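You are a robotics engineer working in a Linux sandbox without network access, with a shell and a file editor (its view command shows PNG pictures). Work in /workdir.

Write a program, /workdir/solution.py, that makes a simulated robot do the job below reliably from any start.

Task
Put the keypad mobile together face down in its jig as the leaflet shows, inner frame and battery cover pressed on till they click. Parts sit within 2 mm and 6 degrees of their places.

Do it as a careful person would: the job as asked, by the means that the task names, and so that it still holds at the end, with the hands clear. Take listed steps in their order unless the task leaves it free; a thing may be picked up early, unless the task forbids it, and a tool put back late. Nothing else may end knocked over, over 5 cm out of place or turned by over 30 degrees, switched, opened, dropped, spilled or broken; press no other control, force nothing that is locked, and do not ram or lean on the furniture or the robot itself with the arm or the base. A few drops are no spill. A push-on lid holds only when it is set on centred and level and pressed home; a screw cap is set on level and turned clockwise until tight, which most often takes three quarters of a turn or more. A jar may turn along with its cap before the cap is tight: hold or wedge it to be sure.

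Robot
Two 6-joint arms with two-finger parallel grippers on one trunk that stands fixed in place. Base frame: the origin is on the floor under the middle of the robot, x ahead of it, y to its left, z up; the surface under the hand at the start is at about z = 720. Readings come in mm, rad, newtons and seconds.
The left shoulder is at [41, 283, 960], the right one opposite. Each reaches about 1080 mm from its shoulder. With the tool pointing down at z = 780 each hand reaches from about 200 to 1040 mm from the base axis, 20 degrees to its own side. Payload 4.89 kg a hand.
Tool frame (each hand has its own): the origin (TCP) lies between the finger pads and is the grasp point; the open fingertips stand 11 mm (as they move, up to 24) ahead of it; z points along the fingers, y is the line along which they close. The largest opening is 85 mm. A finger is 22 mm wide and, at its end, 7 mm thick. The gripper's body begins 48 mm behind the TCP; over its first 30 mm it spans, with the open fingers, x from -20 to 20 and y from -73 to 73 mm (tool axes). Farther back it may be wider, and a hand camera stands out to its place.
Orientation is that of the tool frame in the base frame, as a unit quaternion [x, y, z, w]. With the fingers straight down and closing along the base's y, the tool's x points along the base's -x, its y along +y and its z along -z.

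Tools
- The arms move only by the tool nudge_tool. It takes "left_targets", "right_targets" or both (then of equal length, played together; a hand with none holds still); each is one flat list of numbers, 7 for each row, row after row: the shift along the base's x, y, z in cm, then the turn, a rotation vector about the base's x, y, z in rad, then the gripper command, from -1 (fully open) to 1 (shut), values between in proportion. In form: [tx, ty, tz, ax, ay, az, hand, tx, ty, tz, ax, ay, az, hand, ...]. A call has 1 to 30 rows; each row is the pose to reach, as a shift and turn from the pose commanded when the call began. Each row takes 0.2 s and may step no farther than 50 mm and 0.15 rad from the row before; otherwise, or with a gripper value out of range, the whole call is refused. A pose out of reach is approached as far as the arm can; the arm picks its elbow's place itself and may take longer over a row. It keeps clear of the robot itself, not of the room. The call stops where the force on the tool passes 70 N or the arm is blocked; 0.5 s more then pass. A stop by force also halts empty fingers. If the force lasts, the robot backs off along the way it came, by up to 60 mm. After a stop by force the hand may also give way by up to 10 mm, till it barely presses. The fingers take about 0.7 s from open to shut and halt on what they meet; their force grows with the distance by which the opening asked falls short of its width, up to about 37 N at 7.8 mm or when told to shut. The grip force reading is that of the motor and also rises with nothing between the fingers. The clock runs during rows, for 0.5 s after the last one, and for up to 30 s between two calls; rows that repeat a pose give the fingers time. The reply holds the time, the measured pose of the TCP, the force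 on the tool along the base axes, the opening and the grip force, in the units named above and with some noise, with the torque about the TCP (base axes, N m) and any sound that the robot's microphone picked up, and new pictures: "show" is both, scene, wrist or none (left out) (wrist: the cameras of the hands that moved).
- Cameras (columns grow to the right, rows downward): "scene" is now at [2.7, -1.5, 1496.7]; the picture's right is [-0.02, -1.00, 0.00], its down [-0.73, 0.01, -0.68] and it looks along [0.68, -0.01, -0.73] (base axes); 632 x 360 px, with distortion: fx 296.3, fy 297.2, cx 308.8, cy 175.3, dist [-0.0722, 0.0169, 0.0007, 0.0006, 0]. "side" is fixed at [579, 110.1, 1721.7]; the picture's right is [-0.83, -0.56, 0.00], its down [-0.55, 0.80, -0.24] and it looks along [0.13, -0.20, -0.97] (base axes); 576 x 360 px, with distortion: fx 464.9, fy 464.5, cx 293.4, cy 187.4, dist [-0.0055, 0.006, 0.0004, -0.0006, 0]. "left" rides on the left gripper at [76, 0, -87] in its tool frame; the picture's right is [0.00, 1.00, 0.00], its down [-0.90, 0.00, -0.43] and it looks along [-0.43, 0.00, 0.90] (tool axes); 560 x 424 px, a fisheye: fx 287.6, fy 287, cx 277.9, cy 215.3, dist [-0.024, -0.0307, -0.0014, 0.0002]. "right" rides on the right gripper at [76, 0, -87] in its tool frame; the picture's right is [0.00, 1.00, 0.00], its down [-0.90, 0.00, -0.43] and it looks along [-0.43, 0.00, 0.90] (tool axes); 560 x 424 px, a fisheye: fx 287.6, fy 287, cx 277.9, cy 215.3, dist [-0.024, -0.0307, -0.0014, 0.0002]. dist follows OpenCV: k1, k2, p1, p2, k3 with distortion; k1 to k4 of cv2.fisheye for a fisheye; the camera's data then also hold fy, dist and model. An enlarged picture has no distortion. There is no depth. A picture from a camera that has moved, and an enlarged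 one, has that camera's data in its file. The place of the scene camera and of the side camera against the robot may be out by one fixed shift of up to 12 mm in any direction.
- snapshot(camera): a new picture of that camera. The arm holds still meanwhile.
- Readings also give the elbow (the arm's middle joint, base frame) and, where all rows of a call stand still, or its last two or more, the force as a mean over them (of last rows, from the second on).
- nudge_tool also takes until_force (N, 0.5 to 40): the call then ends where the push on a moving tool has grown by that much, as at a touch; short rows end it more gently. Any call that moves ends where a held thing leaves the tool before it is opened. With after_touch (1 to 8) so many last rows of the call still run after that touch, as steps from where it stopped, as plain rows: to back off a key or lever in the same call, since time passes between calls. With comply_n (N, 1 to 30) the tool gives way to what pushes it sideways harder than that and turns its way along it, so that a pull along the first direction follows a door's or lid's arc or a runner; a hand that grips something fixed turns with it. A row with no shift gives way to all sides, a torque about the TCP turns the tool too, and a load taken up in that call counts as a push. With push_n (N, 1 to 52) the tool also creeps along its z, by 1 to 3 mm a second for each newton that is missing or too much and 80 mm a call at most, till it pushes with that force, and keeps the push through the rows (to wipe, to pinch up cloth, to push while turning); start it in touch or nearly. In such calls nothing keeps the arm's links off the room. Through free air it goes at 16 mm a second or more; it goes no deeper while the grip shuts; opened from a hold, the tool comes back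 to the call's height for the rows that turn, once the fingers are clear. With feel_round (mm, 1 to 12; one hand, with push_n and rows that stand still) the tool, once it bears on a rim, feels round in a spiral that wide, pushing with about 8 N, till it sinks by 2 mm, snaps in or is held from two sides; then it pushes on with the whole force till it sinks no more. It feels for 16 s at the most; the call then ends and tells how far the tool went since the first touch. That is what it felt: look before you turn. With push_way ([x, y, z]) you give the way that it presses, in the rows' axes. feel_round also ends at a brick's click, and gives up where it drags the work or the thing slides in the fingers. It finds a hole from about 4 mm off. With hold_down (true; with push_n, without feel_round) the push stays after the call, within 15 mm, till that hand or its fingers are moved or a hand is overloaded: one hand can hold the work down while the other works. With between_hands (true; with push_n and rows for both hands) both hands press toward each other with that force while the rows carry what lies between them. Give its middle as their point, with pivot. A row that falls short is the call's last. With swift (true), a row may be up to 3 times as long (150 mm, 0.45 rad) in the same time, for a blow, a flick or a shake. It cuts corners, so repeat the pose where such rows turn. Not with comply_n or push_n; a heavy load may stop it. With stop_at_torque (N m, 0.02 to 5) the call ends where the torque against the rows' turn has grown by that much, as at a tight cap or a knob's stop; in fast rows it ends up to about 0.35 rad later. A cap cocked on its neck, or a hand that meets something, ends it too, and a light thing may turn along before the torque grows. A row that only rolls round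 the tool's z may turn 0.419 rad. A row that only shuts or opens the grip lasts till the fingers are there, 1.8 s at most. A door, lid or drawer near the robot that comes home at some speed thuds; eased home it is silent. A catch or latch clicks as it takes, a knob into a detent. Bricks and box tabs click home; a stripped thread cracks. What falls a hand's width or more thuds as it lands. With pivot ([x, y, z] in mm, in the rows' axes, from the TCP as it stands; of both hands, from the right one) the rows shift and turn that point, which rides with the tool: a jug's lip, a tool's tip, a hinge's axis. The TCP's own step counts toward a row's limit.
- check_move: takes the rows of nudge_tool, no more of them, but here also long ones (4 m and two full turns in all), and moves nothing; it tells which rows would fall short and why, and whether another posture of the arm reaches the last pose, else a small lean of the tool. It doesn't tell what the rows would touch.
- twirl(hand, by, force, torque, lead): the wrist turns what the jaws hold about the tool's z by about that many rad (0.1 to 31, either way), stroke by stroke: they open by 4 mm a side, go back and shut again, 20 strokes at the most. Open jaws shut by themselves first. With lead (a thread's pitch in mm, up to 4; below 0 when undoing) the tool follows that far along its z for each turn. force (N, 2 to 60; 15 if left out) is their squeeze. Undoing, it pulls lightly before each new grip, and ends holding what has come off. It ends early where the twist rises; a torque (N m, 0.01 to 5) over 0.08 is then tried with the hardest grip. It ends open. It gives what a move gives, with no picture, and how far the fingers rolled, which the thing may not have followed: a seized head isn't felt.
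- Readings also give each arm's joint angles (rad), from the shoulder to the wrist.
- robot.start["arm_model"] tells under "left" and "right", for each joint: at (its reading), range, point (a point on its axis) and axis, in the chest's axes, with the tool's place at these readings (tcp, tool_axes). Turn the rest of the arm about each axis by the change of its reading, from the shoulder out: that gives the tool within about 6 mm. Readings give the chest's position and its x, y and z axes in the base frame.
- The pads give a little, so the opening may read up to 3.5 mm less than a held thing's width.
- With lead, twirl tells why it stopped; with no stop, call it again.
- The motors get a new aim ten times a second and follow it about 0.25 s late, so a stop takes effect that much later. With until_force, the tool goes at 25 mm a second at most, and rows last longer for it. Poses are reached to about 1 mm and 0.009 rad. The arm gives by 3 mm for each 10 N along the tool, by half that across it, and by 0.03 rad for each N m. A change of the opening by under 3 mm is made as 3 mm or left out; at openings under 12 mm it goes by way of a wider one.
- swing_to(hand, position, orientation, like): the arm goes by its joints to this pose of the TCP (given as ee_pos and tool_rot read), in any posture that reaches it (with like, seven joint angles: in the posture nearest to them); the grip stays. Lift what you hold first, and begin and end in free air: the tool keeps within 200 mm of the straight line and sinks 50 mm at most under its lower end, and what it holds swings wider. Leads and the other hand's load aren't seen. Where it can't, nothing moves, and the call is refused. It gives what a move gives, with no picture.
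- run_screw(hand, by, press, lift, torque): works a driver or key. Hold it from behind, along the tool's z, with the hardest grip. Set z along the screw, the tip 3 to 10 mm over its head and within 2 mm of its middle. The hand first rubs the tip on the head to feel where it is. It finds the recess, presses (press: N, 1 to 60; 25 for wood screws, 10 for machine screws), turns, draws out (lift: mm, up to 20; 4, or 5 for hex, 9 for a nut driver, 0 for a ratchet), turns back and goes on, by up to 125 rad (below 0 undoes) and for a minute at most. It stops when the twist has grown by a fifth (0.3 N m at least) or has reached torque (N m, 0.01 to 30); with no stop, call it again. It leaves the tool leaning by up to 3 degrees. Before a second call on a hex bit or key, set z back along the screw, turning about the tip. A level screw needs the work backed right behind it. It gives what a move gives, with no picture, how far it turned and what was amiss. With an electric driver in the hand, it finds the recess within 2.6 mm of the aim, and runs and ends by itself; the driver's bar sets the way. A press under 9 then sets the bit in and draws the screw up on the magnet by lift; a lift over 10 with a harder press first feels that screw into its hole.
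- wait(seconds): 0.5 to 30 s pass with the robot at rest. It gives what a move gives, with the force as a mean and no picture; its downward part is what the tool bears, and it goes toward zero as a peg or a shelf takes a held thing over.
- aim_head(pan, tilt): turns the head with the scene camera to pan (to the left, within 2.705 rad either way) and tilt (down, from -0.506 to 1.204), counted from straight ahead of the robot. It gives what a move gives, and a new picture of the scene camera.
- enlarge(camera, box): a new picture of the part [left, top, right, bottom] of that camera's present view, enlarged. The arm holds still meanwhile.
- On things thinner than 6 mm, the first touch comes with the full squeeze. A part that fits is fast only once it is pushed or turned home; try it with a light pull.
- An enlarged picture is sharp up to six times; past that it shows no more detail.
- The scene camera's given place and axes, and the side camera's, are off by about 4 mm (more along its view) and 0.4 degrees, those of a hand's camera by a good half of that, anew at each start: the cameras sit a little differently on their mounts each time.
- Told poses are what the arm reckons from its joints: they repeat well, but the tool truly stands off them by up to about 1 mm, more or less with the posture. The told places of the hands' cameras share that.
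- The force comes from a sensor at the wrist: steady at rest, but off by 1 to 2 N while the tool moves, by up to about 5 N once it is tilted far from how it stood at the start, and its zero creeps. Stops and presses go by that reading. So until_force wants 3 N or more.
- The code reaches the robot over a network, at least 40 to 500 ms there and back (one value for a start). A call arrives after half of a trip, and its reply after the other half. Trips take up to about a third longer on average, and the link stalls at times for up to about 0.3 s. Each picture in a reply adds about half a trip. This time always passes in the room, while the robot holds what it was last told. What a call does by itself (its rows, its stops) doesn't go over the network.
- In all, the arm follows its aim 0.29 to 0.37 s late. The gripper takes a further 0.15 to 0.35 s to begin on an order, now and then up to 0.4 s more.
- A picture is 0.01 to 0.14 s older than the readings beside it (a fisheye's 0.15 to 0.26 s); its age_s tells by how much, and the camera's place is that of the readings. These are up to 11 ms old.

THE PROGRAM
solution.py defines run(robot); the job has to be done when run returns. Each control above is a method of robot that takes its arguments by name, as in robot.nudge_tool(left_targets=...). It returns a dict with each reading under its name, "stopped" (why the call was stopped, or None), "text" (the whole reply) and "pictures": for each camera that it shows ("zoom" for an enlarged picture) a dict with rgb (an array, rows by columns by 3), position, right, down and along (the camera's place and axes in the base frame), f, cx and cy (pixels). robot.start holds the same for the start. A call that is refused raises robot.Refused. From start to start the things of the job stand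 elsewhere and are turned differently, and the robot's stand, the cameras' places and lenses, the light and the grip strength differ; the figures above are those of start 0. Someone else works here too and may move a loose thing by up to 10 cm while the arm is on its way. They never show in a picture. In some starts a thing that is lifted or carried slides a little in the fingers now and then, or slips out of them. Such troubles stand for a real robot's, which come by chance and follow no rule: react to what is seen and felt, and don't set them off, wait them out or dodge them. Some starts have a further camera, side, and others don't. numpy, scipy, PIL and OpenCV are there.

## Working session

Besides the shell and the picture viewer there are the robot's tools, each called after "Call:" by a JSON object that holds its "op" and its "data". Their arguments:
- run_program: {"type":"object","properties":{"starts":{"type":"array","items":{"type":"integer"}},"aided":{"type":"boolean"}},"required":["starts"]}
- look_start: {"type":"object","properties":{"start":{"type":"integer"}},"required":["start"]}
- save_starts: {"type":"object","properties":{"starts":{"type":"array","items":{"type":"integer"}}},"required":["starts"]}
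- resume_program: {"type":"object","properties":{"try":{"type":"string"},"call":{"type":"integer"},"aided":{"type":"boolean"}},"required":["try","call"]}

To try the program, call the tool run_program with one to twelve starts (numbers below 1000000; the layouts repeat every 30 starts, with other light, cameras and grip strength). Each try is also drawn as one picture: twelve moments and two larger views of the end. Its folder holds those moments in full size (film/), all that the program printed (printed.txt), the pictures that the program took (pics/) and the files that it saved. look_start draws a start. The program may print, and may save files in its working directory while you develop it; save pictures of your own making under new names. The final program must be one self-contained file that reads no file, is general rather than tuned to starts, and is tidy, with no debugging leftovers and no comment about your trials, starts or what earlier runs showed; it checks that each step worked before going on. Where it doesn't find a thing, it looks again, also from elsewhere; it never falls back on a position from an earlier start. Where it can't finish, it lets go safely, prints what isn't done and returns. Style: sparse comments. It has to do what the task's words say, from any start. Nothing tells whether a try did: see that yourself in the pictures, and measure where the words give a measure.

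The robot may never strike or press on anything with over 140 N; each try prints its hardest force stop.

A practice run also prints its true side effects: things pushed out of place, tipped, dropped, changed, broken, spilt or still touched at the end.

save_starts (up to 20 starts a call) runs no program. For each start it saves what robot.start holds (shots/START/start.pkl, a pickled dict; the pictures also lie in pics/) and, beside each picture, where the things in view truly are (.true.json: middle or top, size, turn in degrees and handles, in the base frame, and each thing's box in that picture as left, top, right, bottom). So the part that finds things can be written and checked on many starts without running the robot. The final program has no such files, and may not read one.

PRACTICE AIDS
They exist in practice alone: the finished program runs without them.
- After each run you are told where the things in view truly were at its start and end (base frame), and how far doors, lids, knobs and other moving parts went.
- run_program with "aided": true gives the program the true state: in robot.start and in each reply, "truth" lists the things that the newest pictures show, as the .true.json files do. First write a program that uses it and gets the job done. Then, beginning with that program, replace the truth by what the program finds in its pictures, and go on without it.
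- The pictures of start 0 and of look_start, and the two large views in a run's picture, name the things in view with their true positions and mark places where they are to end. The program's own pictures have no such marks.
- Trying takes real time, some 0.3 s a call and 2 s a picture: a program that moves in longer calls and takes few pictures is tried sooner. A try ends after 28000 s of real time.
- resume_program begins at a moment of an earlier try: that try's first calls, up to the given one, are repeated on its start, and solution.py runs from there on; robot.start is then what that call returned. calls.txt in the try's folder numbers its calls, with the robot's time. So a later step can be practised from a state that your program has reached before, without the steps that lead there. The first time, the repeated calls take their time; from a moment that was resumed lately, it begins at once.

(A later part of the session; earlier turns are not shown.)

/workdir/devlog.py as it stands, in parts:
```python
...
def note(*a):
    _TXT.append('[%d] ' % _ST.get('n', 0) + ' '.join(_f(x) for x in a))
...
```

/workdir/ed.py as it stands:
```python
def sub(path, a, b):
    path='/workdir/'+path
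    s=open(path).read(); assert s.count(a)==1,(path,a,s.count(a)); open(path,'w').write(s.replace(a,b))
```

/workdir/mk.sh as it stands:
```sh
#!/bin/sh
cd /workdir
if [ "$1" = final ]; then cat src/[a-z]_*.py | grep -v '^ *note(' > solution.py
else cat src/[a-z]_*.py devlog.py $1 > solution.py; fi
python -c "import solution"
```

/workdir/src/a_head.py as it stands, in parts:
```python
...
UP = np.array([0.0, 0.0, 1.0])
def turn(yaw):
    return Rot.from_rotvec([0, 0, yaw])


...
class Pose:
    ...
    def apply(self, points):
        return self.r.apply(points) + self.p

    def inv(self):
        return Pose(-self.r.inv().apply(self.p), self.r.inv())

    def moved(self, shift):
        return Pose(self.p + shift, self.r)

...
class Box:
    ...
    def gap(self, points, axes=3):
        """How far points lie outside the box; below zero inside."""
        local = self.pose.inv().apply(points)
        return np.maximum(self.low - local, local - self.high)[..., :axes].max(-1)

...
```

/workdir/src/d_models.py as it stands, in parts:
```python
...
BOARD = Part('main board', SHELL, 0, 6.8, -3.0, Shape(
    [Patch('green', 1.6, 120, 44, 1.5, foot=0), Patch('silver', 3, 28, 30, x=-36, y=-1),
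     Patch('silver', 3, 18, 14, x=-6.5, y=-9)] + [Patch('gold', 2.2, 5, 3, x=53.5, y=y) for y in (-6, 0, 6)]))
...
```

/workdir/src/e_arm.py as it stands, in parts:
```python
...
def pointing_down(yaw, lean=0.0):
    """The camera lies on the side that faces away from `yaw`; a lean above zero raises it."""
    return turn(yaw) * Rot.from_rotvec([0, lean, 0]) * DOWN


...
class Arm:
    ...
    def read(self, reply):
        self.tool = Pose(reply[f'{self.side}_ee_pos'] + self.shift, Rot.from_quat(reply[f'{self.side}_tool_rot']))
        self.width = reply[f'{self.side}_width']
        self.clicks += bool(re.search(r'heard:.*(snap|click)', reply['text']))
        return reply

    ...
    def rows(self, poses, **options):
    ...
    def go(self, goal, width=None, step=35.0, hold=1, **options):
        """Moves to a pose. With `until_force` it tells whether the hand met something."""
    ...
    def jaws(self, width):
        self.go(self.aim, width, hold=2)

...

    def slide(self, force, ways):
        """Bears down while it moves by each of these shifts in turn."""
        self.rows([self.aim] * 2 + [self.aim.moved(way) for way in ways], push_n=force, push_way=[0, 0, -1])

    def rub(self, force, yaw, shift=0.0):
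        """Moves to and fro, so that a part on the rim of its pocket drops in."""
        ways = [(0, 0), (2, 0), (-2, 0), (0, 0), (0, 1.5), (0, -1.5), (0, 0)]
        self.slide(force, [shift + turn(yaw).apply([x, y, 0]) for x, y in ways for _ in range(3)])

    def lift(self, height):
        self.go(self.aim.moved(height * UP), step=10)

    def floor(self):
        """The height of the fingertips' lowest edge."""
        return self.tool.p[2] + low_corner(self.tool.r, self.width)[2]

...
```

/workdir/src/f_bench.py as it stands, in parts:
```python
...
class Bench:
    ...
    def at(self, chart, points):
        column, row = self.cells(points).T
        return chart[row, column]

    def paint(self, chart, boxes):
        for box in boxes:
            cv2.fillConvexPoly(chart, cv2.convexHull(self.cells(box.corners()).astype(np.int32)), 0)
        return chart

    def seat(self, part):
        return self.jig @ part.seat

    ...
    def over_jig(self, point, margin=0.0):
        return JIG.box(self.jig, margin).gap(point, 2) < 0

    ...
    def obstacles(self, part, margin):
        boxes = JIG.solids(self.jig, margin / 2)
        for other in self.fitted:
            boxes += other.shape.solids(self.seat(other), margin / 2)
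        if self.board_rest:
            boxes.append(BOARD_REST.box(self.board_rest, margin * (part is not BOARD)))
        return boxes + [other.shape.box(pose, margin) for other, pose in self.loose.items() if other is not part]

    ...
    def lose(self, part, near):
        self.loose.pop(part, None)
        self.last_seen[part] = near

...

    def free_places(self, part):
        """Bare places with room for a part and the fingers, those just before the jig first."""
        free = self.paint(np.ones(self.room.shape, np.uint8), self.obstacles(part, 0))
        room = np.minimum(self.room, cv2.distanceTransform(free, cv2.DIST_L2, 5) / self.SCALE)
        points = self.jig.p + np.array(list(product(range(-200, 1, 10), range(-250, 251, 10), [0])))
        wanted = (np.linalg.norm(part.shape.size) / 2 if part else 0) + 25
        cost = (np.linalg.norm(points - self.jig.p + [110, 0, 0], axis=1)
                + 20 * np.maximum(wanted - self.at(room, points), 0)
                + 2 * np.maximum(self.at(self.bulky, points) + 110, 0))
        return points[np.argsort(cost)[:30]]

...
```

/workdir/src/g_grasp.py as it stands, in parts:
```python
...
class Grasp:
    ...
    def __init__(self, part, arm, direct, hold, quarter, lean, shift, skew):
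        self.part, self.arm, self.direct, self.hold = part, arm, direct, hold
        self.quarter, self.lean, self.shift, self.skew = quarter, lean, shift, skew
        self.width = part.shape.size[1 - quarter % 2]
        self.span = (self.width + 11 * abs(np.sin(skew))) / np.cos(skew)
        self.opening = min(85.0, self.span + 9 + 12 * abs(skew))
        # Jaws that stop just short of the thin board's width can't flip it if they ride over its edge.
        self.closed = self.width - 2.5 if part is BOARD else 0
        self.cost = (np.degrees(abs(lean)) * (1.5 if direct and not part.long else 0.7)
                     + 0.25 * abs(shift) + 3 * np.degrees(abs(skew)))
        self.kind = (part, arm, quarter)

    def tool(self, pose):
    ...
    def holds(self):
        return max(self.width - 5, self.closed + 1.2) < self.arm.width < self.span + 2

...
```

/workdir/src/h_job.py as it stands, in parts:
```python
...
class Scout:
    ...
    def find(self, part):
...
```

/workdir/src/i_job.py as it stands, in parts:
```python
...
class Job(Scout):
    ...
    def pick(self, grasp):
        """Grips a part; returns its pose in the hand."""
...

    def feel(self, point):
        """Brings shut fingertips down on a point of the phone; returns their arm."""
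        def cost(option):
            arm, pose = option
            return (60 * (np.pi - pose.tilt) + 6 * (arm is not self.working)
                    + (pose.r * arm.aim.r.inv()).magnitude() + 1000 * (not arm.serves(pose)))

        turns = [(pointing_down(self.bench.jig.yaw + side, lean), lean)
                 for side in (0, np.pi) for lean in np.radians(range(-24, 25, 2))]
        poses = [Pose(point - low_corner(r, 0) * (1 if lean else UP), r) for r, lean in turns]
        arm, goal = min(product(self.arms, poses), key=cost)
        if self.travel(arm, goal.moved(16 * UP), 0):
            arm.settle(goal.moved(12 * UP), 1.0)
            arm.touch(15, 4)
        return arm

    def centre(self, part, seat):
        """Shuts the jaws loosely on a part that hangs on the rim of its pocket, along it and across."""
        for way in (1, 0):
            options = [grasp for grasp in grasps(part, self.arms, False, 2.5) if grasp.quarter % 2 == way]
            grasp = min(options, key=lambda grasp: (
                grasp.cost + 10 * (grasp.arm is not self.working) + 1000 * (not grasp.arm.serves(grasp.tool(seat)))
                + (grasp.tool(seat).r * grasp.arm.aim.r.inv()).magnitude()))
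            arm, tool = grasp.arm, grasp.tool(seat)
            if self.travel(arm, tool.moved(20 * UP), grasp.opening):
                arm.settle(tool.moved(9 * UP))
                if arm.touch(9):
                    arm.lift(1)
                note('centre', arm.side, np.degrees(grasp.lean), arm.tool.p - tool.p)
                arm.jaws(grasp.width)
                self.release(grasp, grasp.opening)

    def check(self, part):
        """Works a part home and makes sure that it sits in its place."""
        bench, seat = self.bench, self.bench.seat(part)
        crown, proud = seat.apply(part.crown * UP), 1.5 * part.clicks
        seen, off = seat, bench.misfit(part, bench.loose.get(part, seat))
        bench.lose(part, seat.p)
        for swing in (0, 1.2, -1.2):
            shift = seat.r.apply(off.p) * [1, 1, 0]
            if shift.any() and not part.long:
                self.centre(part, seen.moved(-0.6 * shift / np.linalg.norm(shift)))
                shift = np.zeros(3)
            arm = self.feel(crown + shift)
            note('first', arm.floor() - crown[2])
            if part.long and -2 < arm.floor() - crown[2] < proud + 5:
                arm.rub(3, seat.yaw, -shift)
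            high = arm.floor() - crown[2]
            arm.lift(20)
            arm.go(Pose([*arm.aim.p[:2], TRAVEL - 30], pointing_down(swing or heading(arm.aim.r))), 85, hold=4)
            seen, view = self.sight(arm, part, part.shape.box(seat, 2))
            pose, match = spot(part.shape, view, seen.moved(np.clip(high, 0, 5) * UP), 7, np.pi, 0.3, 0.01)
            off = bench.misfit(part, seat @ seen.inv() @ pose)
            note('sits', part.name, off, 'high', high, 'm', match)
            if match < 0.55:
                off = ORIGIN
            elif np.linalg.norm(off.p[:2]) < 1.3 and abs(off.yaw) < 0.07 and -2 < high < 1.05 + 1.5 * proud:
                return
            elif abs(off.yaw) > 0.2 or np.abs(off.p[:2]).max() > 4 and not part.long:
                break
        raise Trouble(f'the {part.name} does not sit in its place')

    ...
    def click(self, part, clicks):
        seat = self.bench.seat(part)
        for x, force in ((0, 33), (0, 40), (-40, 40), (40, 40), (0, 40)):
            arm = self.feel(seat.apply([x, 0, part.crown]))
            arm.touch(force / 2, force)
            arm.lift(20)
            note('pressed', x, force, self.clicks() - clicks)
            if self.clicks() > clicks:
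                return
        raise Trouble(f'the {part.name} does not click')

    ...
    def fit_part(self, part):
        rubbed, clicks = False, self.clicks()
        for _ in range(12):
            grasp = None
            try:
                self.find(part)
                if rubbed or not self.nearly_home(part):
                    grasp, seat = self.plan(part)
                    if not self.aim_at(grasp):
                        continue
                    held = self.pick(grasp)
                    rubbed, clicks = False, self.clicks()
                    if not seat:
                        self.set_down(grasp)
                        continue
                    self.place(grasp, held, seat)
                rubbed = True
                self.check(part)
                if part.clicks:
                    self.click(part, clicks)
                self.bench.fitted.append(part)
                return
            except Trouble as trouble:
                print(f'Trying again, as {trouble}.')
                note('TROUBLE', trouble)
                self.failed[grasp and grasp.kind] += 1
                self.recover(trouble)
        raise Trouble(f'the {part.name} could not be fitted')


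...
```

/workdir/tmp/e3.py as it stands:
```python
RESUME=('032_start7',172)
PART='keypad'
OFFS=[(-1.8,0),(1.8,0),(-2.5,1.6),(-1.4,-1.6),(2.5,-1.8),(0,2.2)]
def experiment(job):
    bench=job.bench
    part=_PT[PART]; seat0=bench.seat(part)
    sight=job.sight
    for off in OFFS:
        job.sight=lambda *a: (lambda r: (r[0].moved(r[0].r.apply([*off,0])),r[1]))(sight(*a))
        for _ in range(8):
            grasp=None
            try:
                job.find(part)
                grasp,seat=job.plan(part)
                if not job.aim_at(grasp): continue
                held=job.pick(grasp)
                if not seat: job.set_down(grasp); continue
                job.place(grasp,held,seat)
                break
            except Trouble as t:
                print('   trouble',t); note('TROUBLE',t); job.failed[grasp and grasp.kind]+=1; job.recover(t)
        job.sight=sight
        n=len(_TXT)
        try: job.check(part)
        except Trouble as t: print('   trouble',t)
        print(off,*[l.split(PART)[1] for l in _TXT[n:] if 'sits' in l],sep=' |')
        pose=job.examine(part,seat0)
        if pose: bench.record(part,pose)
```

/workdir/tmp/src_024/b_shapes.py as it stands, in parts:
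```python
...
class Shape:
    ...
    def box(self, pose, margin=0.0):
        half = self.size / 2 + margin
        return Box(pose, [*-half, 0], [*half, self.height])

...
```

Call:
{"op": "resume_program", "data": {"try": "032_start7", "call": 172}}

```text
start 7: the program ran to its end; ended at 1772 s after 654 calls; force stops 0; side effects: none; picture: runs/038_start7/film.png
truly, at the start (base frame, mm): blue front shell middle [768.0, 8.0, 725.0], turned -8.0 degrees; red earpiece middle [924.0, 132.0, 722.0], turned -38.0 degrees; silver charging socket middle [769.0, -133.0, 722.0], turned 173.0 degrees; white display middle [830.0, 234.0, 722.0], turned 139.0 degrees; grey keypad middle [987.0, 182.0, 723.0], turned 101.0 degrees; green main board middle [996.0, -15.0, 730.0], turned -92.0 degrees; yellow torch lamp middle [815.0, -153.0, 723.0], turned 169.0 degrees; black phone camera middle [962.0, -111.0, 723.0], turned -18.0 degrees; gold vibration motor middle [955.0, -275.0, 723.0], turned -108.0 degrees; orange ringer middle [872.0, -226.0, 723.0], turned 98.0 degrees; keypad mobile battery middle [947.0, -201.0, 723.0], turned 146.0 degrees; grey inner frame middle [672.0, -170.0, 725.0], turned 39.0 degrees; blue battery cover middle [734.0, 180.0, 724.0], turned -88.0 degrees; brown mailer right front ear middle [687.0, 440.0, 721.0], turned to -0.0 degrees (shut 90.0, open 0.0); brown mailer right inner wall middle [772.0, 367.0, 721.0], turned to 0.0 degrees (shut 90.0, open 0.0); brown mailer right wall top middle [772.0, 399.0, 721.0], turned to 0.0 degrees (shut 90.0, open 0.0)
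truly, at the end (base frame, mm): blue front shell middle [889.0, -30.0, 741.0], turned -90.0 degrees; red earpiece middle [889.0, 24.0, 740.0], turned -90.0 degrees; silver charging socket middle [889.0, -85.0, 740.0], turned 90.0 degrees; white display middle [889.0, -6.0, 740.0], turned -90.0 degrees; grey keypad middle [889.0, -54.0, 740.0], turned -90.0 degrees; green main board middle [996.0, -15.0, 730.0], turned -92.0 degrees; yellow torch lamp middle [815.0, -153.0, 723.0], turned 169.0 degrees; black phone camera middle [962.0, -111.0, 723.0], turned -18.0 degrees; gold vibration motor middle [955.0, -275.0, 723.0], turned -108.0 degrees; orange ringer middle [872.0, -226.0, 723.0], turned 98.0 degrees; keypad mobile battery middle [947.0, -201.0, 723.0], turned 146.0 degrees; grey inner frame middle [672.0, -170.0, 725.0], turned 39.0 degrees; blue battery cover middle [734.0, 180.0, 724.0], turned -88.0 degrees; keypad mobile leaflet middle [1167.0, -52.0, 853.0], turned -88.0 degrees; return label middle [923.0, 305.0, 795.0], turned -90.0 degrees; label feeder middle [966.0, 305.0, 757.0], turned -90.0 degrees
truly, parts that move: brown mailer right front ear turns from 90 (shut) to 0 (open) degrees: -0 at the start, -0 to -0 on the way, -0 at the end; brown mailer right inner wall turns from 90 (shut) to 0 (open) degrees: 0 at the start, 0 to 0 on the way, 0 at the end; brown mailer right wall top turns from 90 (shut) to 0 (open) degrees: 0 at the start, 0 to 0 on the way, 0 at the end; brown mailer right lid wing turns from 90 (shut) to 0 (open) degrees: 0 at the start, 0 to 0 on the way, 0 at the end; brown mailer front wall turns from 90 (shut) to 0 (open) degrees: 0 at the start, 0 to 0 on the way, 0 at the end; brown mailer left front ear turns from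 90 (shut) to 0 (open) degrees: -0 at the start, -0 to -0 on the way, -0 at the end
(-1.8, 0) | [-2.93 -0.14  1.41] y-0.0 t0.1 high 1.49 m 0.83 | [ 0.42 -0.67  1.63] y0.5 t0.6 high 1.59 m 0.77 | [-0.26 -0.05 -0.1 ] y0.1 t0.0 high -0.12 m 0.90
   trouble the fingers missed the keypad
   trouble the fingers missed the keypad
   trouble the fingers missed the keypad
(1.8, 0) | [ 2.45 -0.02  1.36] y0.3 t0.5 high 1.57 m 0.71 | [2.84 0.09 1.21] y1.1 t0.3 high 1.37 m 0.65 | [-0.77  0.42 -0.09] y0.5 t0.1 high 0.05 m 0.90
   trouble the fingers missed the keypad
   trouble the keypad does not sit in its place
(-2.5, 1.6) | [-2.8   0.49  1.38] y0.2 t0.2 high 1.45 m 0.74 | [ 0.08 -0.07  1.39] y0.4 t0.6 high 1.37 m 0.83 | [-0.47 -0.24  1.34] y0.1 t0.2 high 1.48 m 0.81
   trouble the keypad does not sit in its place
(-1.4, -1.6) | [-2.3  -1.02  1.94] y0.7 t0.7 high 2.01 m 0.91 | [0.19 0.21 1.55] y0.1 t0.6 high 1.52 m 0.89 | [-0.39  0.13  1.18] y-0.4 t0.1 high 1.37 m 0.82
(2.5, -1.8) | [ 0.76 -1.05  1.87] y-0.4 t0.4 high 1.81 m 0.88 | [-0.19 -0.71  1.21] y-1.5 t0.4 high 1.27 m 0.84 | [-0.02  0.05 -0.01] y0.4 t0.0 high 0.08 m 0.98
(0, 2.2) | [-0.37  2.66  1.2 ] y-0.5 t0.4 high 1.22 m 0.96 | [ 0.81 -0.42 -0.12] y0.2 t0.3 high -0.06 m 0.98
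real 1489s cpu 168s
```

```bash
cd /workdir && grep -E "centre|sits|examined|gripped|TROUBLE|sight jig|guide" runs/038_start7/notes.txt | cut -c1-110 | awk '/sight/{s=$0; sub(/.* d /,"",s); next} /guide/{g=$0; sub(/.*guide/,"",g); next} /sits/{print $0, "jig", s, "guide", g; next} {print}' | cut -c1-170 | sed -n 1,70p
```

```text
[182] gripped 44.00 h 0.56 floor 720.04
[200] gripped 38.40 h 2.98 floor 719.84
[222] sits keypad [-2.93 -0.14  1.41] y-0.0 t0.1 high 1.49 m 0.83 jig [-0.35  0.42  0.03] m 0.99 guide  [ 0.11 -0.05  0.14] y0.1 t0.0 0.76
[230] centre right 0.00 [0.01 0.16 1.34]
[239] centre right 0.00 [-0.09  0.36 -0.16]
[250] sits keypad [ 0.42 -0.67  1.63] y0.5 t0.6 high 1.59 m 0.77 jig [-0.21 -0.14  0.35] m 0.89 guide  [-0.26 -0.29  0.15] y-0.0 t0.0 0.71
[256] centre right 0.00 [ 0.02 -0.12  1.03]
[265] centre right 0.00 [-0.38  0.08 -0.27]
[275] sits keypad [-0.26 -0.05 -0.1 ] y0.1 t0.0 high -0.12 m 0.90 jig [-0.33  0.41  0.09] m 1.00 guide  [-0.09 -0.    0.12] y0.2 t0.0 0.90
[281] examined keypad [889.81 -53.07 735.73] y-89.6 t0.6 0.89
[292] gripped 0.00 h 6.79 floor 740.28
[293] TROUBLE the fingers missed the keypad
[306] gripped 0.00 h 6.71 floor 740.66
[307] TROUBLE the fingers missed the keypad
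[318] gripped 3.60 h 16.70 floor 740.27
[319] TROUBLE the fingers missed the keypad
[329] gripped 38.80 h 4.47 floor 740.30
[342] gripped 38.40 h 2.60 floor 719.84
[361] sits keypad [ 2.45 -0.02  1.36] y0.3 t0.5 high 1.57 m 0.71 jig [ 0.09 -0.28  0.35] m 0.89 guide  [0.07 0.07 0.16] y-0.1 t0.0 0.75
[366] centre right 0.00 [-0.19 -0.25  0.91]
[374] centre right 0.00 [ 0.11  0.25 -0.09]
[384] sits keypad [2.84 0.09 1.21] y1.1 t0.3 high 1.37 m 0.65 jig [-0.22 -0.24  0.32] m 0.89 guide  [0.04 0.27 0.14] y0.0 t0.0 0.61
[389] centre right 0.00 [-0.23 -0.51  0.96]
[398] centre right 0.00 [ 0.47  0.29 -0.04]
[407] sits keypad [-0.77  0.42 -0.09] y0.5 t0.1 high 0.05 m 0.90 jig [-0.34  0.19  0.34] m 1.00 guide  [0.2  0.33 0.16] y0.1 t0.0 0.73
[413] examined keypad [890.44 -52.49 736.28] y-89.3 t0.3 0.86
[421] gripped 0.00 h 6.09 floor 740.35
[422] TROUBLE the fingers missed the keypad
[434] gripped 38.40 h 4.19 floor 740.37
[450] gripped 38.40 h 3.01 floor 719.97
[469] sits keypad [-2.8   0.49  1.38] y0.2 t0.2 high 1.45 m 0.74 jig [-0.11  0.43  0.06] m 0.98 guide  [0.05 0.45 0.09] y-0.1 t0.0 0.69
[477] centre right 0.00 [0.59 0.1  2.66]
[486] centre right 0.00 [-0.01 -0.   -0.04]
[496] sits keypad [ 0.08 -0.07  1.39] y0.4 t0.6 high 1.37 m 0.83 jig [-0.21 -0.31  0.35] m 0.89 guide  [-0.09  0.38  0.15] y0.1 t0.0 0.74
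[501] centre right 0.00 [-0.17 -0.03  0.93]
[509] centre right 0.00 [-0.17 -0.23  0.33]
[518] sits keypad [-0.47 -0.24  1.34] y0.1 t0.2 high 1.48 m 0.81 jig [-0.29  0.12  0.17] m 1.00 guide  [0.4  0.57 0.13] y-0.1 t0.0 0.85
[524] examined keypad [890.19 -52.78 737.43] y-89.4 t2.4 1.00
[537] gripped 38.40 h 2.97 floor 740.38
[553] gripped 38.40 h 2.36 floor 720.03
[572] sits keypad [-2.3  -1.02  1.94] y0.7 t0.7 high 2.01 m 0.91 jig [-0.27  0.46 -0.12] m 0.97 guide  [-0.18  0.09  0.2 ] y-0.1 t0.0 0.89
[578] centre right 0.00 [ 0.44 -0.02  1.33]
[587] centre right 0.00 [-0.36  0.28  0.03]
[597] sits keypad [0.19 0.21 1.55] y0.1 t0.6 high 1.52 m 0.89 jig [-0.16 -0.13  0.36] m 0.90 guide  [-0.2   0.35  0.14] y0.1 t0.0 0.69
[603] centre right 0.00 [0.43 0.14 2.32]
[611] centre right 0.00 [-0.07  0.24  0.32]
[620] sits keypad [-0.39  0.13  1.18] y-0.4 t0.1 high 1.37 m 0.82 jig [-0.36  0.66  0.21] m 1.00 guide  [ 0.27 -0.16  0.11] y0.1 t0.0 0.84
[626] examined keypad [889.79 -52.73 737.06] y-89.9 t2.3 0.96
[639] gripped 38.40 h 4.14 floor 740.60
[657] gripped 38.40 h 2.51 floor 719.81
[677] sits keypad [ 0.76 -1.05  1.87] y-0.4 t0.4 high 1.81 m 0.88 jig [-0.43  0.59  0.12] m 0.99 guide  [ 0.05 -0.29  0.07] y0.1 t0.0 0.68
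[684] centre right 0.00 [-0.05 -0.11  1.12]
[694] centre right 0.00 [ 0.05 -0.61 -0.48]
[703] sits keypad [-0.19 -0.71  1.21] y-1.5 t0.4 high 1.27 m 0.84 jig [-0.38 -0.42  0.28] m 0.88 guide  [0.02 0.13 0.15] y0.1 t0.0 0.60
[711] centre right 0.00 [-0.44 -0.39  0.99]
[719] centre right 0.00 [-0.14  0.31 -0.11]
[728] sits keypad [-0.02  0.05 -0.01] y0.4 t0.0 high 0.08 m 0.98 jig [-0.31  0.21  0.09] m 1.00 guide  [0.35 0.42 0.14] y0.1 t0.0 0.85
[734] examined keypad [890.23 -53.7  736.41] y-89.4 t0.2 0.86
[749] gripped 38.40 h 4.56 floor 740.47
[767] gripped 38.40 h 2.71 floor 720.05
[790] sits keypad [-0.37  2.66  1.2 ] y-0.5 t0.4 high 1.22 m 0.96 jig [-0.17  0.35  0.19] m 0.98 guide  [ 0.21 -0.22  0.1 ] y0.1 t0.0 0.79
[797] centre right 0.00 [0.51 0.14 1.13]
[807] centre right 0.00 [0.11 0.44 0.43]
[818] sits keypad [ 0.81 -0.42 -0.12] y0.2 t0.3 high -0.06 m 0.98 jig [-0.31 -0.23  0.33] m 0.88 guide  [-0.33 -0.36  0.19] y-0.0 t0.0 0.78
[826] examined keypad [889.05 -53.55 735.92] y-89.9 t0.4 0.92
```

```bash
cd /workdir && python - <<'EOF'
from ed import sub
sub('src/i_job.py','''                arm.jaws(grasp.width)
''','''                arm.jaws(grasp.width)
                arm.rows([arm.aim @ Pose([0, y, 0]) for y in (1.5, 2.5, 2.5, 0, -2.5, -2.5, -2.5, 0, 0)])
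''')
sub('src/i_job.py','''"""Shuts the jaws loosely on a part that hangs on the rim of its pocket, along it and across."""''','''"""Shunts a part that hangs on the rim of its pocket to and fro between loose jaws."""''')
sub('src/i_job.py','''                self.centre(part, seen.moved(-0.6 * shift / np.linalg.norm(shift)))
''','''                self.centre(part, seen)
''')
sub('src/g_grasp.py',"self.closed = self.width - 2.5 if part is BOARD else 0","self.closed = self.width - (2.5 if part is BOARD else 8)")
sub('src/g_grasp.py',"max(self.width - 5, self.closed + 1.2) < self.arm.width","(self.width + self.closed) / 2 < self.arm.width")
EOF
./mk.sh tmp/e3.py
```

```text
(no output)
```

Call:
{"op": "resume_program", "data": {"try": "032_start7", "call": 172}}

```text
start 7: the program ran to its end; ended at 1616 s after 569 calls; force stops 0; side effects: none; picture: runs/039_start7/film.png
truly, at the start (base frame, mm): blue front shell middle [768.0, 8.0, 725.0], turned -8.0 degrees; red earpiece middle [924.0, 132.0, 722.0], turned -38.0 degrees; silver charging socket middle [769.0, -133.0, 722.0], turned 173.0 degrees; white display middle [830.0, 234.0, 722.0], turned 139.0 degrees; grey keypad middle [987.0, 182.0, 723.0], turned 101.0 degrees; green main board middle [996.0, -15.0, 730.0], turned -92.0 degrees; yellow torch lamp middle [815.0, -153.0, 723.0], turned 169.0 degrees; black phone camera middle [962.0, -111.0, 723.0], turned -18.0 degrees; gold vibration motor middle [955.0, -275.0, 723.0], turned -108.0 degrees; orange ringer middle [872.0, -226.0, 723.0], turned 98.0 degrees; keypad mobile battery middle [947.0, -201.0, 723.0], turned 146.0 degrees; grey inner frame middle [672.0, -170.0, 725.0], turned 39.0 degrees; blue battery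 cover middle [734.0, 180.0, 724.0], turned -88.0 degrees; brown mailer right front ear middle [687.0, 440.0, 721.0], turned to -0.0 degrees (shut 90.0, open 0.0); brown mailer right inner wall middle [772.0, 367.0, 721.0], turned to 0.0 degrees (shut 90.0, open 0.0); brown mailer right wall top middle [772.0, 399.0, 721.0], turned to 0.0 degrees (shut 90.0, open 0.0)
truly, at the end (base frame, mm): blue front shell middle [890.0, -30.0, 741.0], turned -90.0 degrees; red earpiece middle [889.0, 24.0, 740.0], turned -90.0 degrees; silver charging socket middle [890.0, -85.0, 740.0], turned 90.0 degrees; white display middle [889.0, -4.0, 740.0], turned -90.0 degrees; grey keypad middle [889.0, -53.0, 740.0], turned -90.0 degrees; green main board middle [996.0, -15.0, 730.0], turned -92.0 degrees; yellow torch lamp middle [815.0, -153.0, 723.0], turned 169.0 degrees; black phone camera middle [962.0, -111.0, 723.0], turned -18.0 degrees; gold vibration motor middle [955.0, -275.0, 723.0], turned -108.0 degrees; orange ringer middle [872.0, -226.0, 723.0], turned 98.0 degrees; keypad mobile battery middle [947.0, -201.0, 723.0], turned 146.0 degrees; grey inner frame middle [672.0, -170.0, 725.0], turned 39.0 degrees; blue battery cover middle [734.0, 180.0, 724.0], turned -88.0 degrees; keypad mobile leaflet middle [1167.0, -52.0, 853.0], turned -88.0 degrees; return label middle [923.0, 305.0, 795.0], turned -90.0 degrees; label feeder middle [966.0, 305.0, 757.0], turned -90.0 degrees
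truly, parts that move: brown mailer right front ear turns from 90 (shut) to 0 (open) degrees: -0 at the start, -0 to -0 on the way, -0 at the end; brown mailer right inner wall turns from 90 (shut) to 0 (open) degrees: 0 at the start, 0 to 0 on the way, 0 at the end; brown mailer right wall top turns from 90 (shut) to 0 (open) degrees: 0 at the start, 0 to 0 on the way, 0 at the end; brown mailer right lid wing turns from 90 (shut) to 0 (open) degrees: 0 at the start, 0 to 0 on the way, 0 at the end; brown mailer front wall turns from 90 (shut) to 0 (open) degrees: 0 at the start, 0 to 0 on the way, 0 at the end; brown mailer left front ear turns from 90 (shut) to 0 (open) degrees: -0 at the start, -0 to -0 on the way, -0 at the end
(-1.8, 0) | [-2.46 -0.23  1.54] y0.2 t0.2 high 1.68 m 0.78 | [-0.67  0.22  1.68] y-0.2 t0.7 high 1.58 m 0.87 | [-0.04  0.1   0.06] y0.1 t0.0 high 0.10 m 0.96
   trouble the fingers missed the keypad
   trouble the fingers missed the keypad
   trouble the fingers missed the keypad
   trouble the fingers missed the keypad
(1.8, 0) | [ 0.7  -0.15 -0.04] y0.3 t0.1 high -0.12 m 1.00
(-2.5, 1.6) | [-2.83  1.18  2.01] y-0.5 t0.7 high 2.10 m 0.96 | [ 0.02  0.05 -0.04] y-0.0 t0.1 high 0.08 m 0.91
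(-1.4, -1.6) | [-2.21 -0.47  1.43] y0.1 t0.2 high 1.55 m 0.72 | [-0.12 -0.07 -0.14] y0.5 t0.2 high 0.00 m 0.96
(2.5, -1.8) | [ 1.62 -2.55  2.22] y0.9 t0.1 high 2.24 m 0.97 | [-0.69 -0.31 -0.18] y0.7 t0.2 high -0.10 m 0.91
(0, 2.2) | [-0.43  2.53  1.19] y-0.1 t0.4 high 1.22 m 0.95 | [-0.17 -0.41 -0.11] y0.1 t0.2 high 0.05 m 1.00
real 1010s cpu 168s
```

```bash
cd /workdir && python - <<'EOF'
from ed import sub
sub('src/f_bench.py','''    def free_places(self, part):
        """Bare places with room for a part and the fingers, those just before the jig first."""
        free = self.paint(np.ones(self.room.shape, np.uint8), self.obstacles(part, 0))
        room = np.minimum(self.room, cv2.distanceTransform(free, cv2.DIST_L2, 5) / self.SCALE)
''','''    def room_for(self, part):
        """A map of how far the table is bare round each place, but for this part."""
        free = self.paint(np.ones(self.room.shape, np.uint8), self.obstacles(part, 0))
        return np.minimum(self.room, cv2.distanceTransform(free, cv2.DIST_L2, 5) / self.SCALE)

    def way_out(self, part):
        """A short shift that takes a part clear of other things."""
        room, points = self.room_for(part), self.loose[part].apply(part.shape.points)
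        ways = [turn(k * np.pi / 8).apply([length, 0, 0]) for k in range(16) for length in (15, 30, 45, 60)]
        return min(ways, key=lambda way: np.linalg.norm(way) / 30 + sum(
            t * np.maximum(18 - self.at(room, points + t * way), 0).mean() for t in (0.25, 0.5, 0.75, 1, 1)))

    def free_places(self, part):
        """Bare places with room for a part and the fingers, those just before the jig first."""
        room = self.room_for(part)
''')
sub('src/i_job.py','''    def centre(self, part, seat):''','''    def drag(self, part):
        """Draws a part that the fingers can't get hold of to where it lies flat and free."""
        pose, way = self.bench.loose[part], self.bench.way_out(part)
        note('drag', way)
        self.bench.lose(part, pose.p + way)
        arm = self.feel(pose.apply(part.crown * UP))
        for _ in range(2):
            arm.slide(3, np.linspace(0, 0.5, 25)[:, None] * way)
            note('  dragged', arm.tool.p, arm.floor())
        arm.lift(20)

    def centre(self, part, seat):''')
sub('src/i_job.py','''        rubbed, clicks = False, self.clicks()
        for _ in range(12):
            grasp = None
            try:
                self.find(part)
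                if rubbed''','''        rubbed, clicks, misses = False, self.clicks(), 0
        for _ in range(18):
            grasp = None
            try:
                self.find(part)
                if misses >= 2 + 2 * self.bench.over_jig(self.bench.loose[part].p):
                    misses = 0
                    self.drag(part)
                    continue
                if rubbed''')
sub('src/i_job.py','''                    held = self.pick(grasp)
                    rubbed, clicks = False, self.clicks()
''','''                    misses += 1
                    held = self.pick(grasp)
                    rubbed, clicks, misses = False, self.clicks(), 0
''')
EOF
echo "RESUME=('032_start1',208,6)" > tmp/r.py; ./mk.sh tmp/r.py
```

```text
(no output)
```

Call:
{"op": "resume_program", "data": {"try": "032_start1", "call": 208}}

```text
start 1: the program ran to its end; ended at 1278 s after 214 calls; force stops 0; side effects: none; picture: runs/040_start1/film.png
truly, at the start (base frame, mm): blue front shell middle [693.0, -237.0, 725.0], turned -161.0 degrees; red earpiece middle [638.0, 27.0, 722.0], turned 41.0 degrees; silver charging socket middle [832.0, 88.0, 722.0], turned -64.0 degrees; white display middle [733.0, 18.0, 722.0], turned 144.0 degrees; grey keypad middle [913.0, 78.0, 723.0], turned 36.0 degrees; green main board middle [909.0, -84.0, 730.0], turned -79.0 degrees; yellow torch lamp middle [751.0, -328.0, 723.0], turned 57.0 degrees; black phone camera middle [693.0, -97.0, 723.0], turned 68.0 degrees; gold vibration motor middle [881.0, -323.0, 723.0], turned -23.0 degrees; orange ringer middle [637.0, -73.0, 723.0], turned -70.0 degrees; keypad mobile battery middle [870.0, -201.0, 723.0], turned -106.0 degrees;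 grey inner frame middle [560.0, -108.0, 725.0], turned -93.0 degrees; blue battery cover middle [723.0, 167.0, 724.0], turned 167.0 degrees; return label middle [823.0, 255.0, 795.0], turned -90.0 degrees; brown mailer right inner wall middle [672.0, 317.0, 721.0], turned to 0.0 degrees (shut 90.0, open 0.0); brown mailer right wall top middle [672.0, 349.0, 721.0], turned to 0.0 degrees (shut 90.0, open 0.0)
truly, at the end (base frame, mm): blue front shell middle [790.0, -81.0, 741.0], turned -90.0 degrees; red earpiece middle [791.0, -27.0, 740.0], turned 90.0 degrees; silver charging socket middle [790.0, -136.0, 740.0], turned -90.0 degrees; white display middle [791.0, -56.0, 740.0], turned -90.0 degrees; grey keypad middle [790.0, -104.0, 740.0], turned -90.0 degrees; green main board middle [881.0, -29.0, 727.0], turned -93.0 degrees; yellow torch lamp middle [751.0, -328.0, 723.0], turned 57.0 degrees; black phone camera middle [632.0, -121.0, 723.0], turned 68.0 degrees; gold vibration motor middle [881.0, -323.0, 723.0], turned -23.0 degrees; orange ringer middle [637.0, -73.0, 723.0], turned -70.0 degrees; keypad mobile battery middle [870.0, -201.0, 723.0], turned -106.0 degrees; grey inner frame middle [560.0, -108.0, 725.0], turned -93.0 degrees; blue battery cover middle [723.0, 167.0, 724.0], turned 167.0 degrees; brown mailer front wall middle [586.0, 510.0, 721.0], turned to 0.0 degrees (shut 90.0, open 0.0); brown mailer left front ear middle [587.0, 630.0, 721.0], turned to -0.0 degrees (shut 90.0, open 0.0); brown mailer right front ear middle [587.0, 390.0, 721.0], turned to -0.0 degrees (shut 90.0, open 0.0)
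truly, parts that move: brown mailer right inner wall turns from 90 (shut) to 0 (open) degrees: 0 at the start, 0 to 0 on the way, 0 at the end; brown mailer right wall top turns from 90 (shut) to 0 (open) degrees: 0 at the start, 0 to 0 on the way, 0 at the end; brown mailer front wall turns from 90 (shut) to 0 (open) degrees: 0 at the start, 0 to 0 on the way, 0 at the end; brown mailer left front ear turns from 90 (shut) to 0 (open) degrees: -0 at the start, -0 to -0 on the way, -0 at the end; brown mailer right front ear turns from 90 (shut) to 0 (open) degrees: -0 at the start, -0 to -0 on the way, -0 at the end
Trying again, as the fingers are held up beside the main board.
Trying again, as the fingers are held up beside the main board.
Trying again, as the fingers are held up beside the main board.
Trying again, as the fingers are held up beside the main board.
Trying again, as the fingers are held up beside the main board.
Trying again, as the fingers are held up beside the main board.
Trying again, as the fingers are held up beside the main board.
Trying again, as the fingers are held up beside the main board.
Trying again, as the fingers are held up beside the main board.
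Trying again, as the fingers are held up beside the main board.
Trying again, as the fingers are held up beside the main board.
Trying again, as the fingers are held up beside the main board.
Stopped, as the main board could not be fitted. Not fitted: main board
real 587s cpu 179s
```

```bash
cd /workdir && cut -c1-140 runs/040_start1/notes.txt | grep -v "locate"
```

```text
[208] == main board
[208] -- find main board
[212]   spot#0 search main board [894.57 -86.46 719.75] y-78.0 t0.5 d [-13.75  -2.33  -0.25] m 0.62
[212]   spot#1 search main board [893.49 -87.24 729.3 ] y-78.1 t1.2 d [-14.84  -3.1    1.3 ] m 0.67
[212]   spot#2 search main board [790.01 -67.99 729.86] y91.2 t8.2 d [ 0.04 12.31  2.06] m 0.22
[212]   spot#3 search main board [788.65 -80.88 748.15] y-91.1 t5.6 d [-1.33 -0.58  3.35] m 0.24
[219] examined main board [893.61 -87.03 727.17] y-78.1 t19.0 0.92
[219] plan 52.63 right True q 2 lean 0.00 shift 0.00 skew 0.00
[223]   spot#8 aim_at main board [894.11 -86.59 727.26] y-78.2 t19.0 d [0.5  0.45 0.09] m 0.94
[225] TROUBLE the fingers are held up beside the main board
[225] plan 52.63 right True q 0 lean 0.00 shift 0.00 skew 0.00
[230]   spot#9 aim_at main board [893.89 -87.15 727.27] y-78.1 t19.0 d [-0.19 -0.55 -0.09] m 0.88
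[233] TROUBLE the fingers are held up beside the main board
[233] drag [-22.96  55.43   0.  ]
[239]   dragged [881.45 -59.54 754.12] 729.51
[240]   dragged [870.15 -31.44 751.32] 726.71
[241] -- find main board
[245]   spot#10 search main board [889.49 -77.88 720.85] y-85.3 t0.6 d [ 18.55 -46.17   0.85] m 0.53
[245]   spot#11 search main board [888.04 -77.69 729.03] y-85.2 t1.6 d [ 17.11 -45.98   1.03] m 0.57
[245]   spot#12 search main board [792.81 -70.22 727.45] y92.7 t4.3 d [ 2.83 10.08 -0.35] m 0.24
[245]   spot#13 search main board [784.48 -91.16 741.66] y89.7 t2.5 d [ -5.49 -10.86  -3.14] m 0.33
[252] examined main board [888.6  -77.57 726.52] y-84.8 t14.2 0.89
[252] plan 42.65 left True q 2 lean 2.00 shift 0.00 skew 0.00
[258]   spot#18 aim_at main board [888.76 -76.46 726.46] y-85.0 t14.2 d [ 0.16  1.11 -0.06] m 0.89
[261] TROUBLE the fingers are held up beside the main board
[261] plan 42.02 left True q 0 lean -2.00 shift 0.00 skew 0.00
[266]   spot#19 aim_at main board [888.49 -77.26 726.32] y-85.1 t14.2 d [-0.23 -0.79 -0.27] m 0.89
[269] TROUBLE the fingers are held up beside the main board
[269] drag [-22.96  55.43   0.  ]
[277]   dragged [876.05 -48.84 752.92] 728.32
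[278]   dragged [864.55 -21.64 749.52] 724.91
[279] -- find main board
[283]   spot#20 search main board [886.27 -66.65 720.92] y-87.7 t0.5 d [ 20.79 -44.82   0.92] m 0.54
[283]   spot#21 search main board [884.84 -66.62 729.05] y-87.6 t1.8 d [ 19.35 -44.79   1.05] m 0.57
[283]   spot#22 search main board [791.15 -70.79 725.73] y89.9 t7.2 d [ 1.17  9.51 -2.07] m 0.23
[283]   spot#23 search main board [840.43 -30.89 744.41] y-178.3 t2.7 d [50.45 49.42 -0.39] m 0.23
[290] examined main board [885.45 -66.23 726.15] y-87.4 t15.0 0.92
[290] plan 54.59 right True q 0 lean 0.00 shift 0.00 skew 0.00
[295]   spot#28 aim_at main board [885.24 -66.42 726.01] y-87.4 t15.0 d [-0.21 -0.19 -0.14] m 0.91
[297] TROUBLE the fingers are held up beside the main board
[297] plan 54.59 right True q 2 lean 0.00 shift 0.00 skew 0.00
[302]   spot#29 aim_at main board [885.66 -65.89 726.36] y-87.4 t15.0 d [0.44 0.54 0.27] m 0.96
[304] TROUBLE the fingers are held up beside the main board
[304] drag [-17.22  41.57   0.  ]
[310]   dragged [875.65 -44.44 752.52] 727.88
[311]   dragged [867.45 -23.64 750.42] 725.78
[312] -- find main board
[316]   spot#30 search main board [884.36 -51.92 720.96] y-89.2 t0.7 d [ 15.88 -27.61   0.96] m 0.54
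[316]   spot#31 search main board [882.94 -52.17 729.04] y-89.2 t1.6 d [ 14.47 -27.86   1.04] m 0.57
[316]   spot#32 search main board [784.73 -94.77 728.95] y87.0 t1.6 d [ -5.25 -14.47   1.15] m 0.28
[316]   spot#33 search main board [794.32 -67.96 742.4 ] y89.8 t6.7 d [ 4.34 12.34 -2.4 ] m 0.30
[323] examined main board [883.35 -52.06 725.6 ] y-89.3 t15.3 0.93
[323] plan 56.43 left True q 0 lean 0.00 shift 0.00 skew 0.00
[329]   spot#38 aim_at main board [883.7  -51.79 725.68] y-89.6 t15.3 d [0.35 0.27 0.08] m 0.91
[331] TROUBLE the fingers are held up beside the main board
[331] plan 55.44 left True q 2 lean 0.00 shift 0.00 skew 0.00
[336]   spot#39 aim_at main board [883.84 -51.02 725.69] y-89.6 t15.3 d [0.14 0.77 0.  ] m 0.95
[339] TROUBLE the fingers are held up beside the main board
[339] drag [-17.22  41.57   0.  ]
[347]   dragged [873.95 -29.04 752.02] 727.38
[348]   dragged [865.95  -8.54 749.92] 725.28
[349] -- find main board
[353]   spot#40 search main board [883.14 -42.25 720.82] y-90.9 t0.8 d [ 16.53 -32.8    0.82] m 0.55
[353]   spot#41 search main board [881.64 -42.52 728.23] y-91.1 t1.7 d [ 15.03 -33.07   0.23] m 0.60
[353]   spot#42 search main board [783.46 -69.27 731.64] y90.1 t1.3 d [-6.52 11.04  3.84] m 0.28
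[353]   spot#43 search main board [ 796.   -137.04  744.32] y-89.7 t3.2 d [  6.03 -56.74  -0.48] m 0.31
[360] examined main board [882.14 -42.13 725.44] y-91.1 t14.6 0.90
[360] plan 65.59 right True q 0 lean 0.00 shift 0.00 skew 0.00
[365]   spot#48 aim_at main board [882.25 -42.42 725.34] y-91.0 t14.6 d [ 0.11 -0.28 -0.1 ] m 0.92
[368] TROUBLE the fingers are held up beside the main board
[368] plan 65.59 right True q 2 lean 0.00 shift 0.00 skew 0.00
[373]   spot#49 aim_at main board [882.32 -41.68 725.49] y-91.0 t14.6 d [0.1  0.73 0.03] m 0.93
[375] TROUBLE the fingers are held up beside the main board
[375] drag [-11.48  27.72   0.  ]
[381]   dragged [876.55 -27.44 752.12] 727.46
[382]   dragged [869.75 -13.24 750.82] 726.16
[383] -- find main board
[387]   spot#50 search main board [882.09 -34.36 720.85] y-91.9 t0.9 d [ 11.25 -20.4    0.85] m 0.53
[387]   spot#51 search main board [880.59 -34.89 728.54] y-92.0 t1.3 d [  9.74 -20.92   0.54] m 0.59
[387]   spot#52 search main board [794.14 -93.72 732.56] y90.6 t1.0 d [  4.16 -13.42   4.76] m 0.32
[387]   spot#53 search main board [839.35  -0.16 743.33] y-179.5 t3.0 d [49.37 80.15 -1.47] m 0.28
[394] examined main board [881.4  -34.61 725.25] y-92.0 t14.0 0.90
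[394] plan 65.09 left True q 0 lean 0.00 shift 0.00 skew 0.00
[399]   spot#58 aim_at main board [881.44 -34.22 725.21] y-92.4 t14.0 d [ 0.04  0.39 -0.05] m 0.89
[402] TROUBLE the fingers are held up beside the main board
[402] plan 64.09 left True q 2 lean 0.00 shift 0.00 skew 0.00
[407]   spot#59 aim_at main board [881.83 -34.15 725.56] y-92.4 t14.0 d [0.4  0.07 0.31] m 0.86
[410] TROUBLE the fingers are held up beside the main board
[410] drag [-11.48  27.72   0.  ]
[417]   dragged [875.75 -20.74 752.02] 727.42
[418]   dragged [869.95  -7.24 750.72] 726.12
```

```bash
cd /workdir && python - <<'EOF'
from ed import sub
s=open('src/f_bench.py').read()
a=s.index('    def way_out(self, part):'); b=s.index('    def free_places(self, part):')
s=s[:a]+'''    def way_out(self, part):
        """Where on its edge and by how much to push a part clear of other things, or the board back on its rest."""
        pose, room, boxes, options = self.loose[part], self.room_for(part), self.obstacles(part, 2), []
        points = pose.apply(part.shape.points)
        for k in range(4):
            side = turn(k * np.pi / 2).apply([1, 0, 0])
            edge, way = pose.apply(side * part.shape.size[k % 2] / 2), -turn(pose.yaw).apply(side)
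            finger = Pose(edge, turn(pose.yaw + k * np.pi / 2)).apply(list(product((5, 12, 19), (-11, 0, 11), [1])))
            blocked = 100 * any(box.gap(finger).min() < 0 for box in boxes)
            for length in (15, 30, 50, 75):
                lack = [t * np.maximum(18 - self.at(room, points + t * length * way), 0).mean() for t in (0.3, 0.6, 1, 1)]
                options.append((blocked + length / 30 + sum(lack), edge, length * way))
            if part is BOARD and self.board_rest and k % 2 and pose.tilt > 0.1:
                back = (self.board_rest.p - pose.p) @ way
                if 5 < back < 35 and self.board_rest.inv().apply(pose.p)[0]**2 < 40**2:
                    options.append((blocked, edge, back * way))
        return min(options, key=lambda option: option[0])[1:]

'''+s[b:]
open('src/f_bench.py','w').write(s)
s=open('src/i_job.py').read()
a=s.index('    def drag(self, part):'); b=s.index('    def centre(self, part, seat):')
s=s[:a]+'''    def shove(self, part):
        """Pushes a part that the fingers can't get hold of to where they can."""
        edge, way = self.bench.way_out(part)
        note('shove', edge, way)
        self.bench.lose(part, self.bench.loose[part].p + way)
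        ahead = way / np.linalg.norm(way)
        arm = self.feel(edge - 12 * ahead, np.arctan2(-way[0], way[1]))
        arm.go(arm.aim.moved(way + 5 * ahead), step=3, until_force=15)
        note('  shoved', arm.tool.p, arm.floor())
        arm.go(arm.aim.moved(2 * UP - 4 * ahead), hold=0)
        arm.lift(30)

'''+s[b:]
open('src/i_job.py','w').write(s)
sub('src/i_job.py','self.drag(part)','self.shove(part)')
sub('src/i_job.py','''    def feel(self, point):
        """Brings shut fingertips down on a point of the phone; returns their arm."""''','''    def feel(self, point, yaw):
        """Brings shut fingertips down on a point; returns their arm."""''')
sub('src/i_job.py',"pointing_down(self.bench.jig.yaw + side, lean), lean)","pointing_down(yaw + side, lean), lean)")
sub('src/i_job.py',"arm = self.feel(crown + shift)","arm = self.feel(crown + shift, seat.yaw)")
sub('src/i_job.py',"arm = self.feel(seat.apply([x, 0, part.crown]))","arm = self.feel(seat.apply([x, 0, part.crown]), seat.yaw)")
sub('src/e_arm.py','''    def slide(self, force, ways):
        """Bears down while it moves by each of these shifts in turn."""
        self.rows([self.aim] * 2 + [self.aim.moved(way) for way in ways], push_n=force, push_way=[0, 0, -1])

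    def rub(self, force, yaw, shift=0.0):
        """Moves to and fro, so that a part on the rim of its pocket drops in."""
        ways = [(0, 0), (2, 0), (-2, 0), (0, 0), (0, 1.5), (0, -1.5), (0, 0)]
        self.slide(force, [shift + turn(yaw).apply([x, y, 0]) for x, y in ways for _ in range(3)])
''','''    def rub(self, force, yaw, shift=0.0):
        """Bears down and moves to and fro, so that a part on the rim of its pocket drops in."""
        ways = turn(yaw).apply([[x, y, 0] for x, y in ((0, 0), (2, 0), (-2, 0), (0, 0), (0, 1.5), (0, -1.5), (0, 0))])
        poses = [self.aim.moved(shift + way) for way in ways for _ in range(3)]
        self.rows([self.aim] * 2 + poses, push_n=force, push_way=[0, 0, -1])
''')
EOF
./mk.sh tmp/r.py
```

```text
(no output)
```

Call:
{"op": "resume_program", "data": {"try": "032_start1", "call": 208}}

```text
start 1: the program ran to its end; ended at 751 s after 75 calls; force stops 0; side effects: none; picture: runs/041_start1/film.png
truly, at the start (base frame, mm): blue front shell middle [693.0, -237.0, 725.0], turned -161.0 degrees; red earpiece middle [638.0, 27.0, 722.0], turned 41.0 degrees; silver charging socket middle [832.0, 88.0, 722.0], turned -64.0 degrees; white display middle [733.0, 18.0, 722.0], turned 144.0 degrees; grey keypad middle [913.0, 78.0, 723.0], turned 36.0 degrees; green main board middle [909.0, -84.0, 730.0], turned -79.0 degrees; yellow torch lamp middle [751.0, -328.0, 723.0], turned 57.0 degrees; black phone camera middle [693.0, -97.0, 723.0], turned 68.0 degrees; gold vibration motor middle [881.0, -323.0, 723.0], turned -23.0 degrees; orange ringer middle [637.0, -73.0, 723.0], turned -70.0 degrees; keypad mobile battery middle [870.0, -201.0, 723.0], turned -106.0 degrees; grey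 inner frame middle [560.0, -108.0, 725.0], turned -93.0 degrees; blue battery cover middle [723.0, 167.0, 724.0], turned 167.0 degrees; return label middle [823.0, 255.0, 795.0], turned -90.0 degrees; brown mailer right inner wall middle [672.0, 317.0, 721.0], turned to 0.0 degrees (shut 90.0, open 0.0); brown mailer right wall top middle [672.0, 349.0, 721.0], turned to 0.0 degrees (shut 90.0, open 0.0)
truly, at the end (base frame, mm): blue front shell middle [790.0, -80.0, 741.0], turned -90.0 degrees; red earpiece middle [790.0, -26.0, 740.0], turned 90.0 degrees; silver charging socket middle [790.0, -135.0, 740.0], turned -90.0 degrees; white display middle [790.0, -55.0, 740.0], turned -90.0 degrees; grey keypad middle [789.0, -103.0, 740.0], turned -90.0 degrees; green main board middle [790.0, -80.0, 745.0], turned -90.0 degrees; yellow torch lamp middle [751.0, -328.0, 723.0], turned 57.0 degrees; black phone camera middle [632.0, -121.0, 723.0], turned 68.0 degrees; orange ringer middle [637.0, -73.0, 723.0], turned -70.0 degrees; keypad mobile battery middle [870.0, -201.0, 723.0], turned -106.0 degrees; grey inner frame middle [560.0, -108.0, 725.0], turned -93.0 degrees; blue battery cover middle [723.0, 167.0, 724.0], turned 167.0 degrees; brown mailer front wall middle [586.0, 510.0, 721.0], turned to 0.0 degrees (shut 90.0, open 0.0); brown mailer left front ear middle [587.0, 630.0, 721.0], turned to -0.0 degrees (shut 90.0, open 0.0); brown mailer right front ear middle [587.0, 390.0, 721.0], turned to -0.0 degrees (shut 90.0, open 0.0); brown mailer middle [672.0, 510.0, 721.0], turned -90.0 degrees
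truly, parts that move: brown mailer right inner wall turns from 90 (shut) to 0 (open) degrees: 0 at the start, 0 to 0 on the way, 0 at the end; brown mailer right wall top turns from 90 (shut) to 0 (open) degrees: 0 at the start, 0 to 0 on the way, 0 at the end; brown mailer front wall turns from 90 (shut) to 0 (open) degrees: 0 at the start, 0 to 0 on the way, 0 at the end; brown mailer left front ear turns from 90 (shut) to 0 (open) degrees: -0 at the start, -0 to -0 on the way, -0 at the end; brown mailer right front ear turns from 90 (shut) to 0 (open) degrees: -0 at the start, -0 to -0 on the way, -0 at the end
Trying again, as the fingers are held up beside the main board.
Trying again, as the fingers are held up beside the main board.
The mobile is assembled.
real 207s cpu 59s
```

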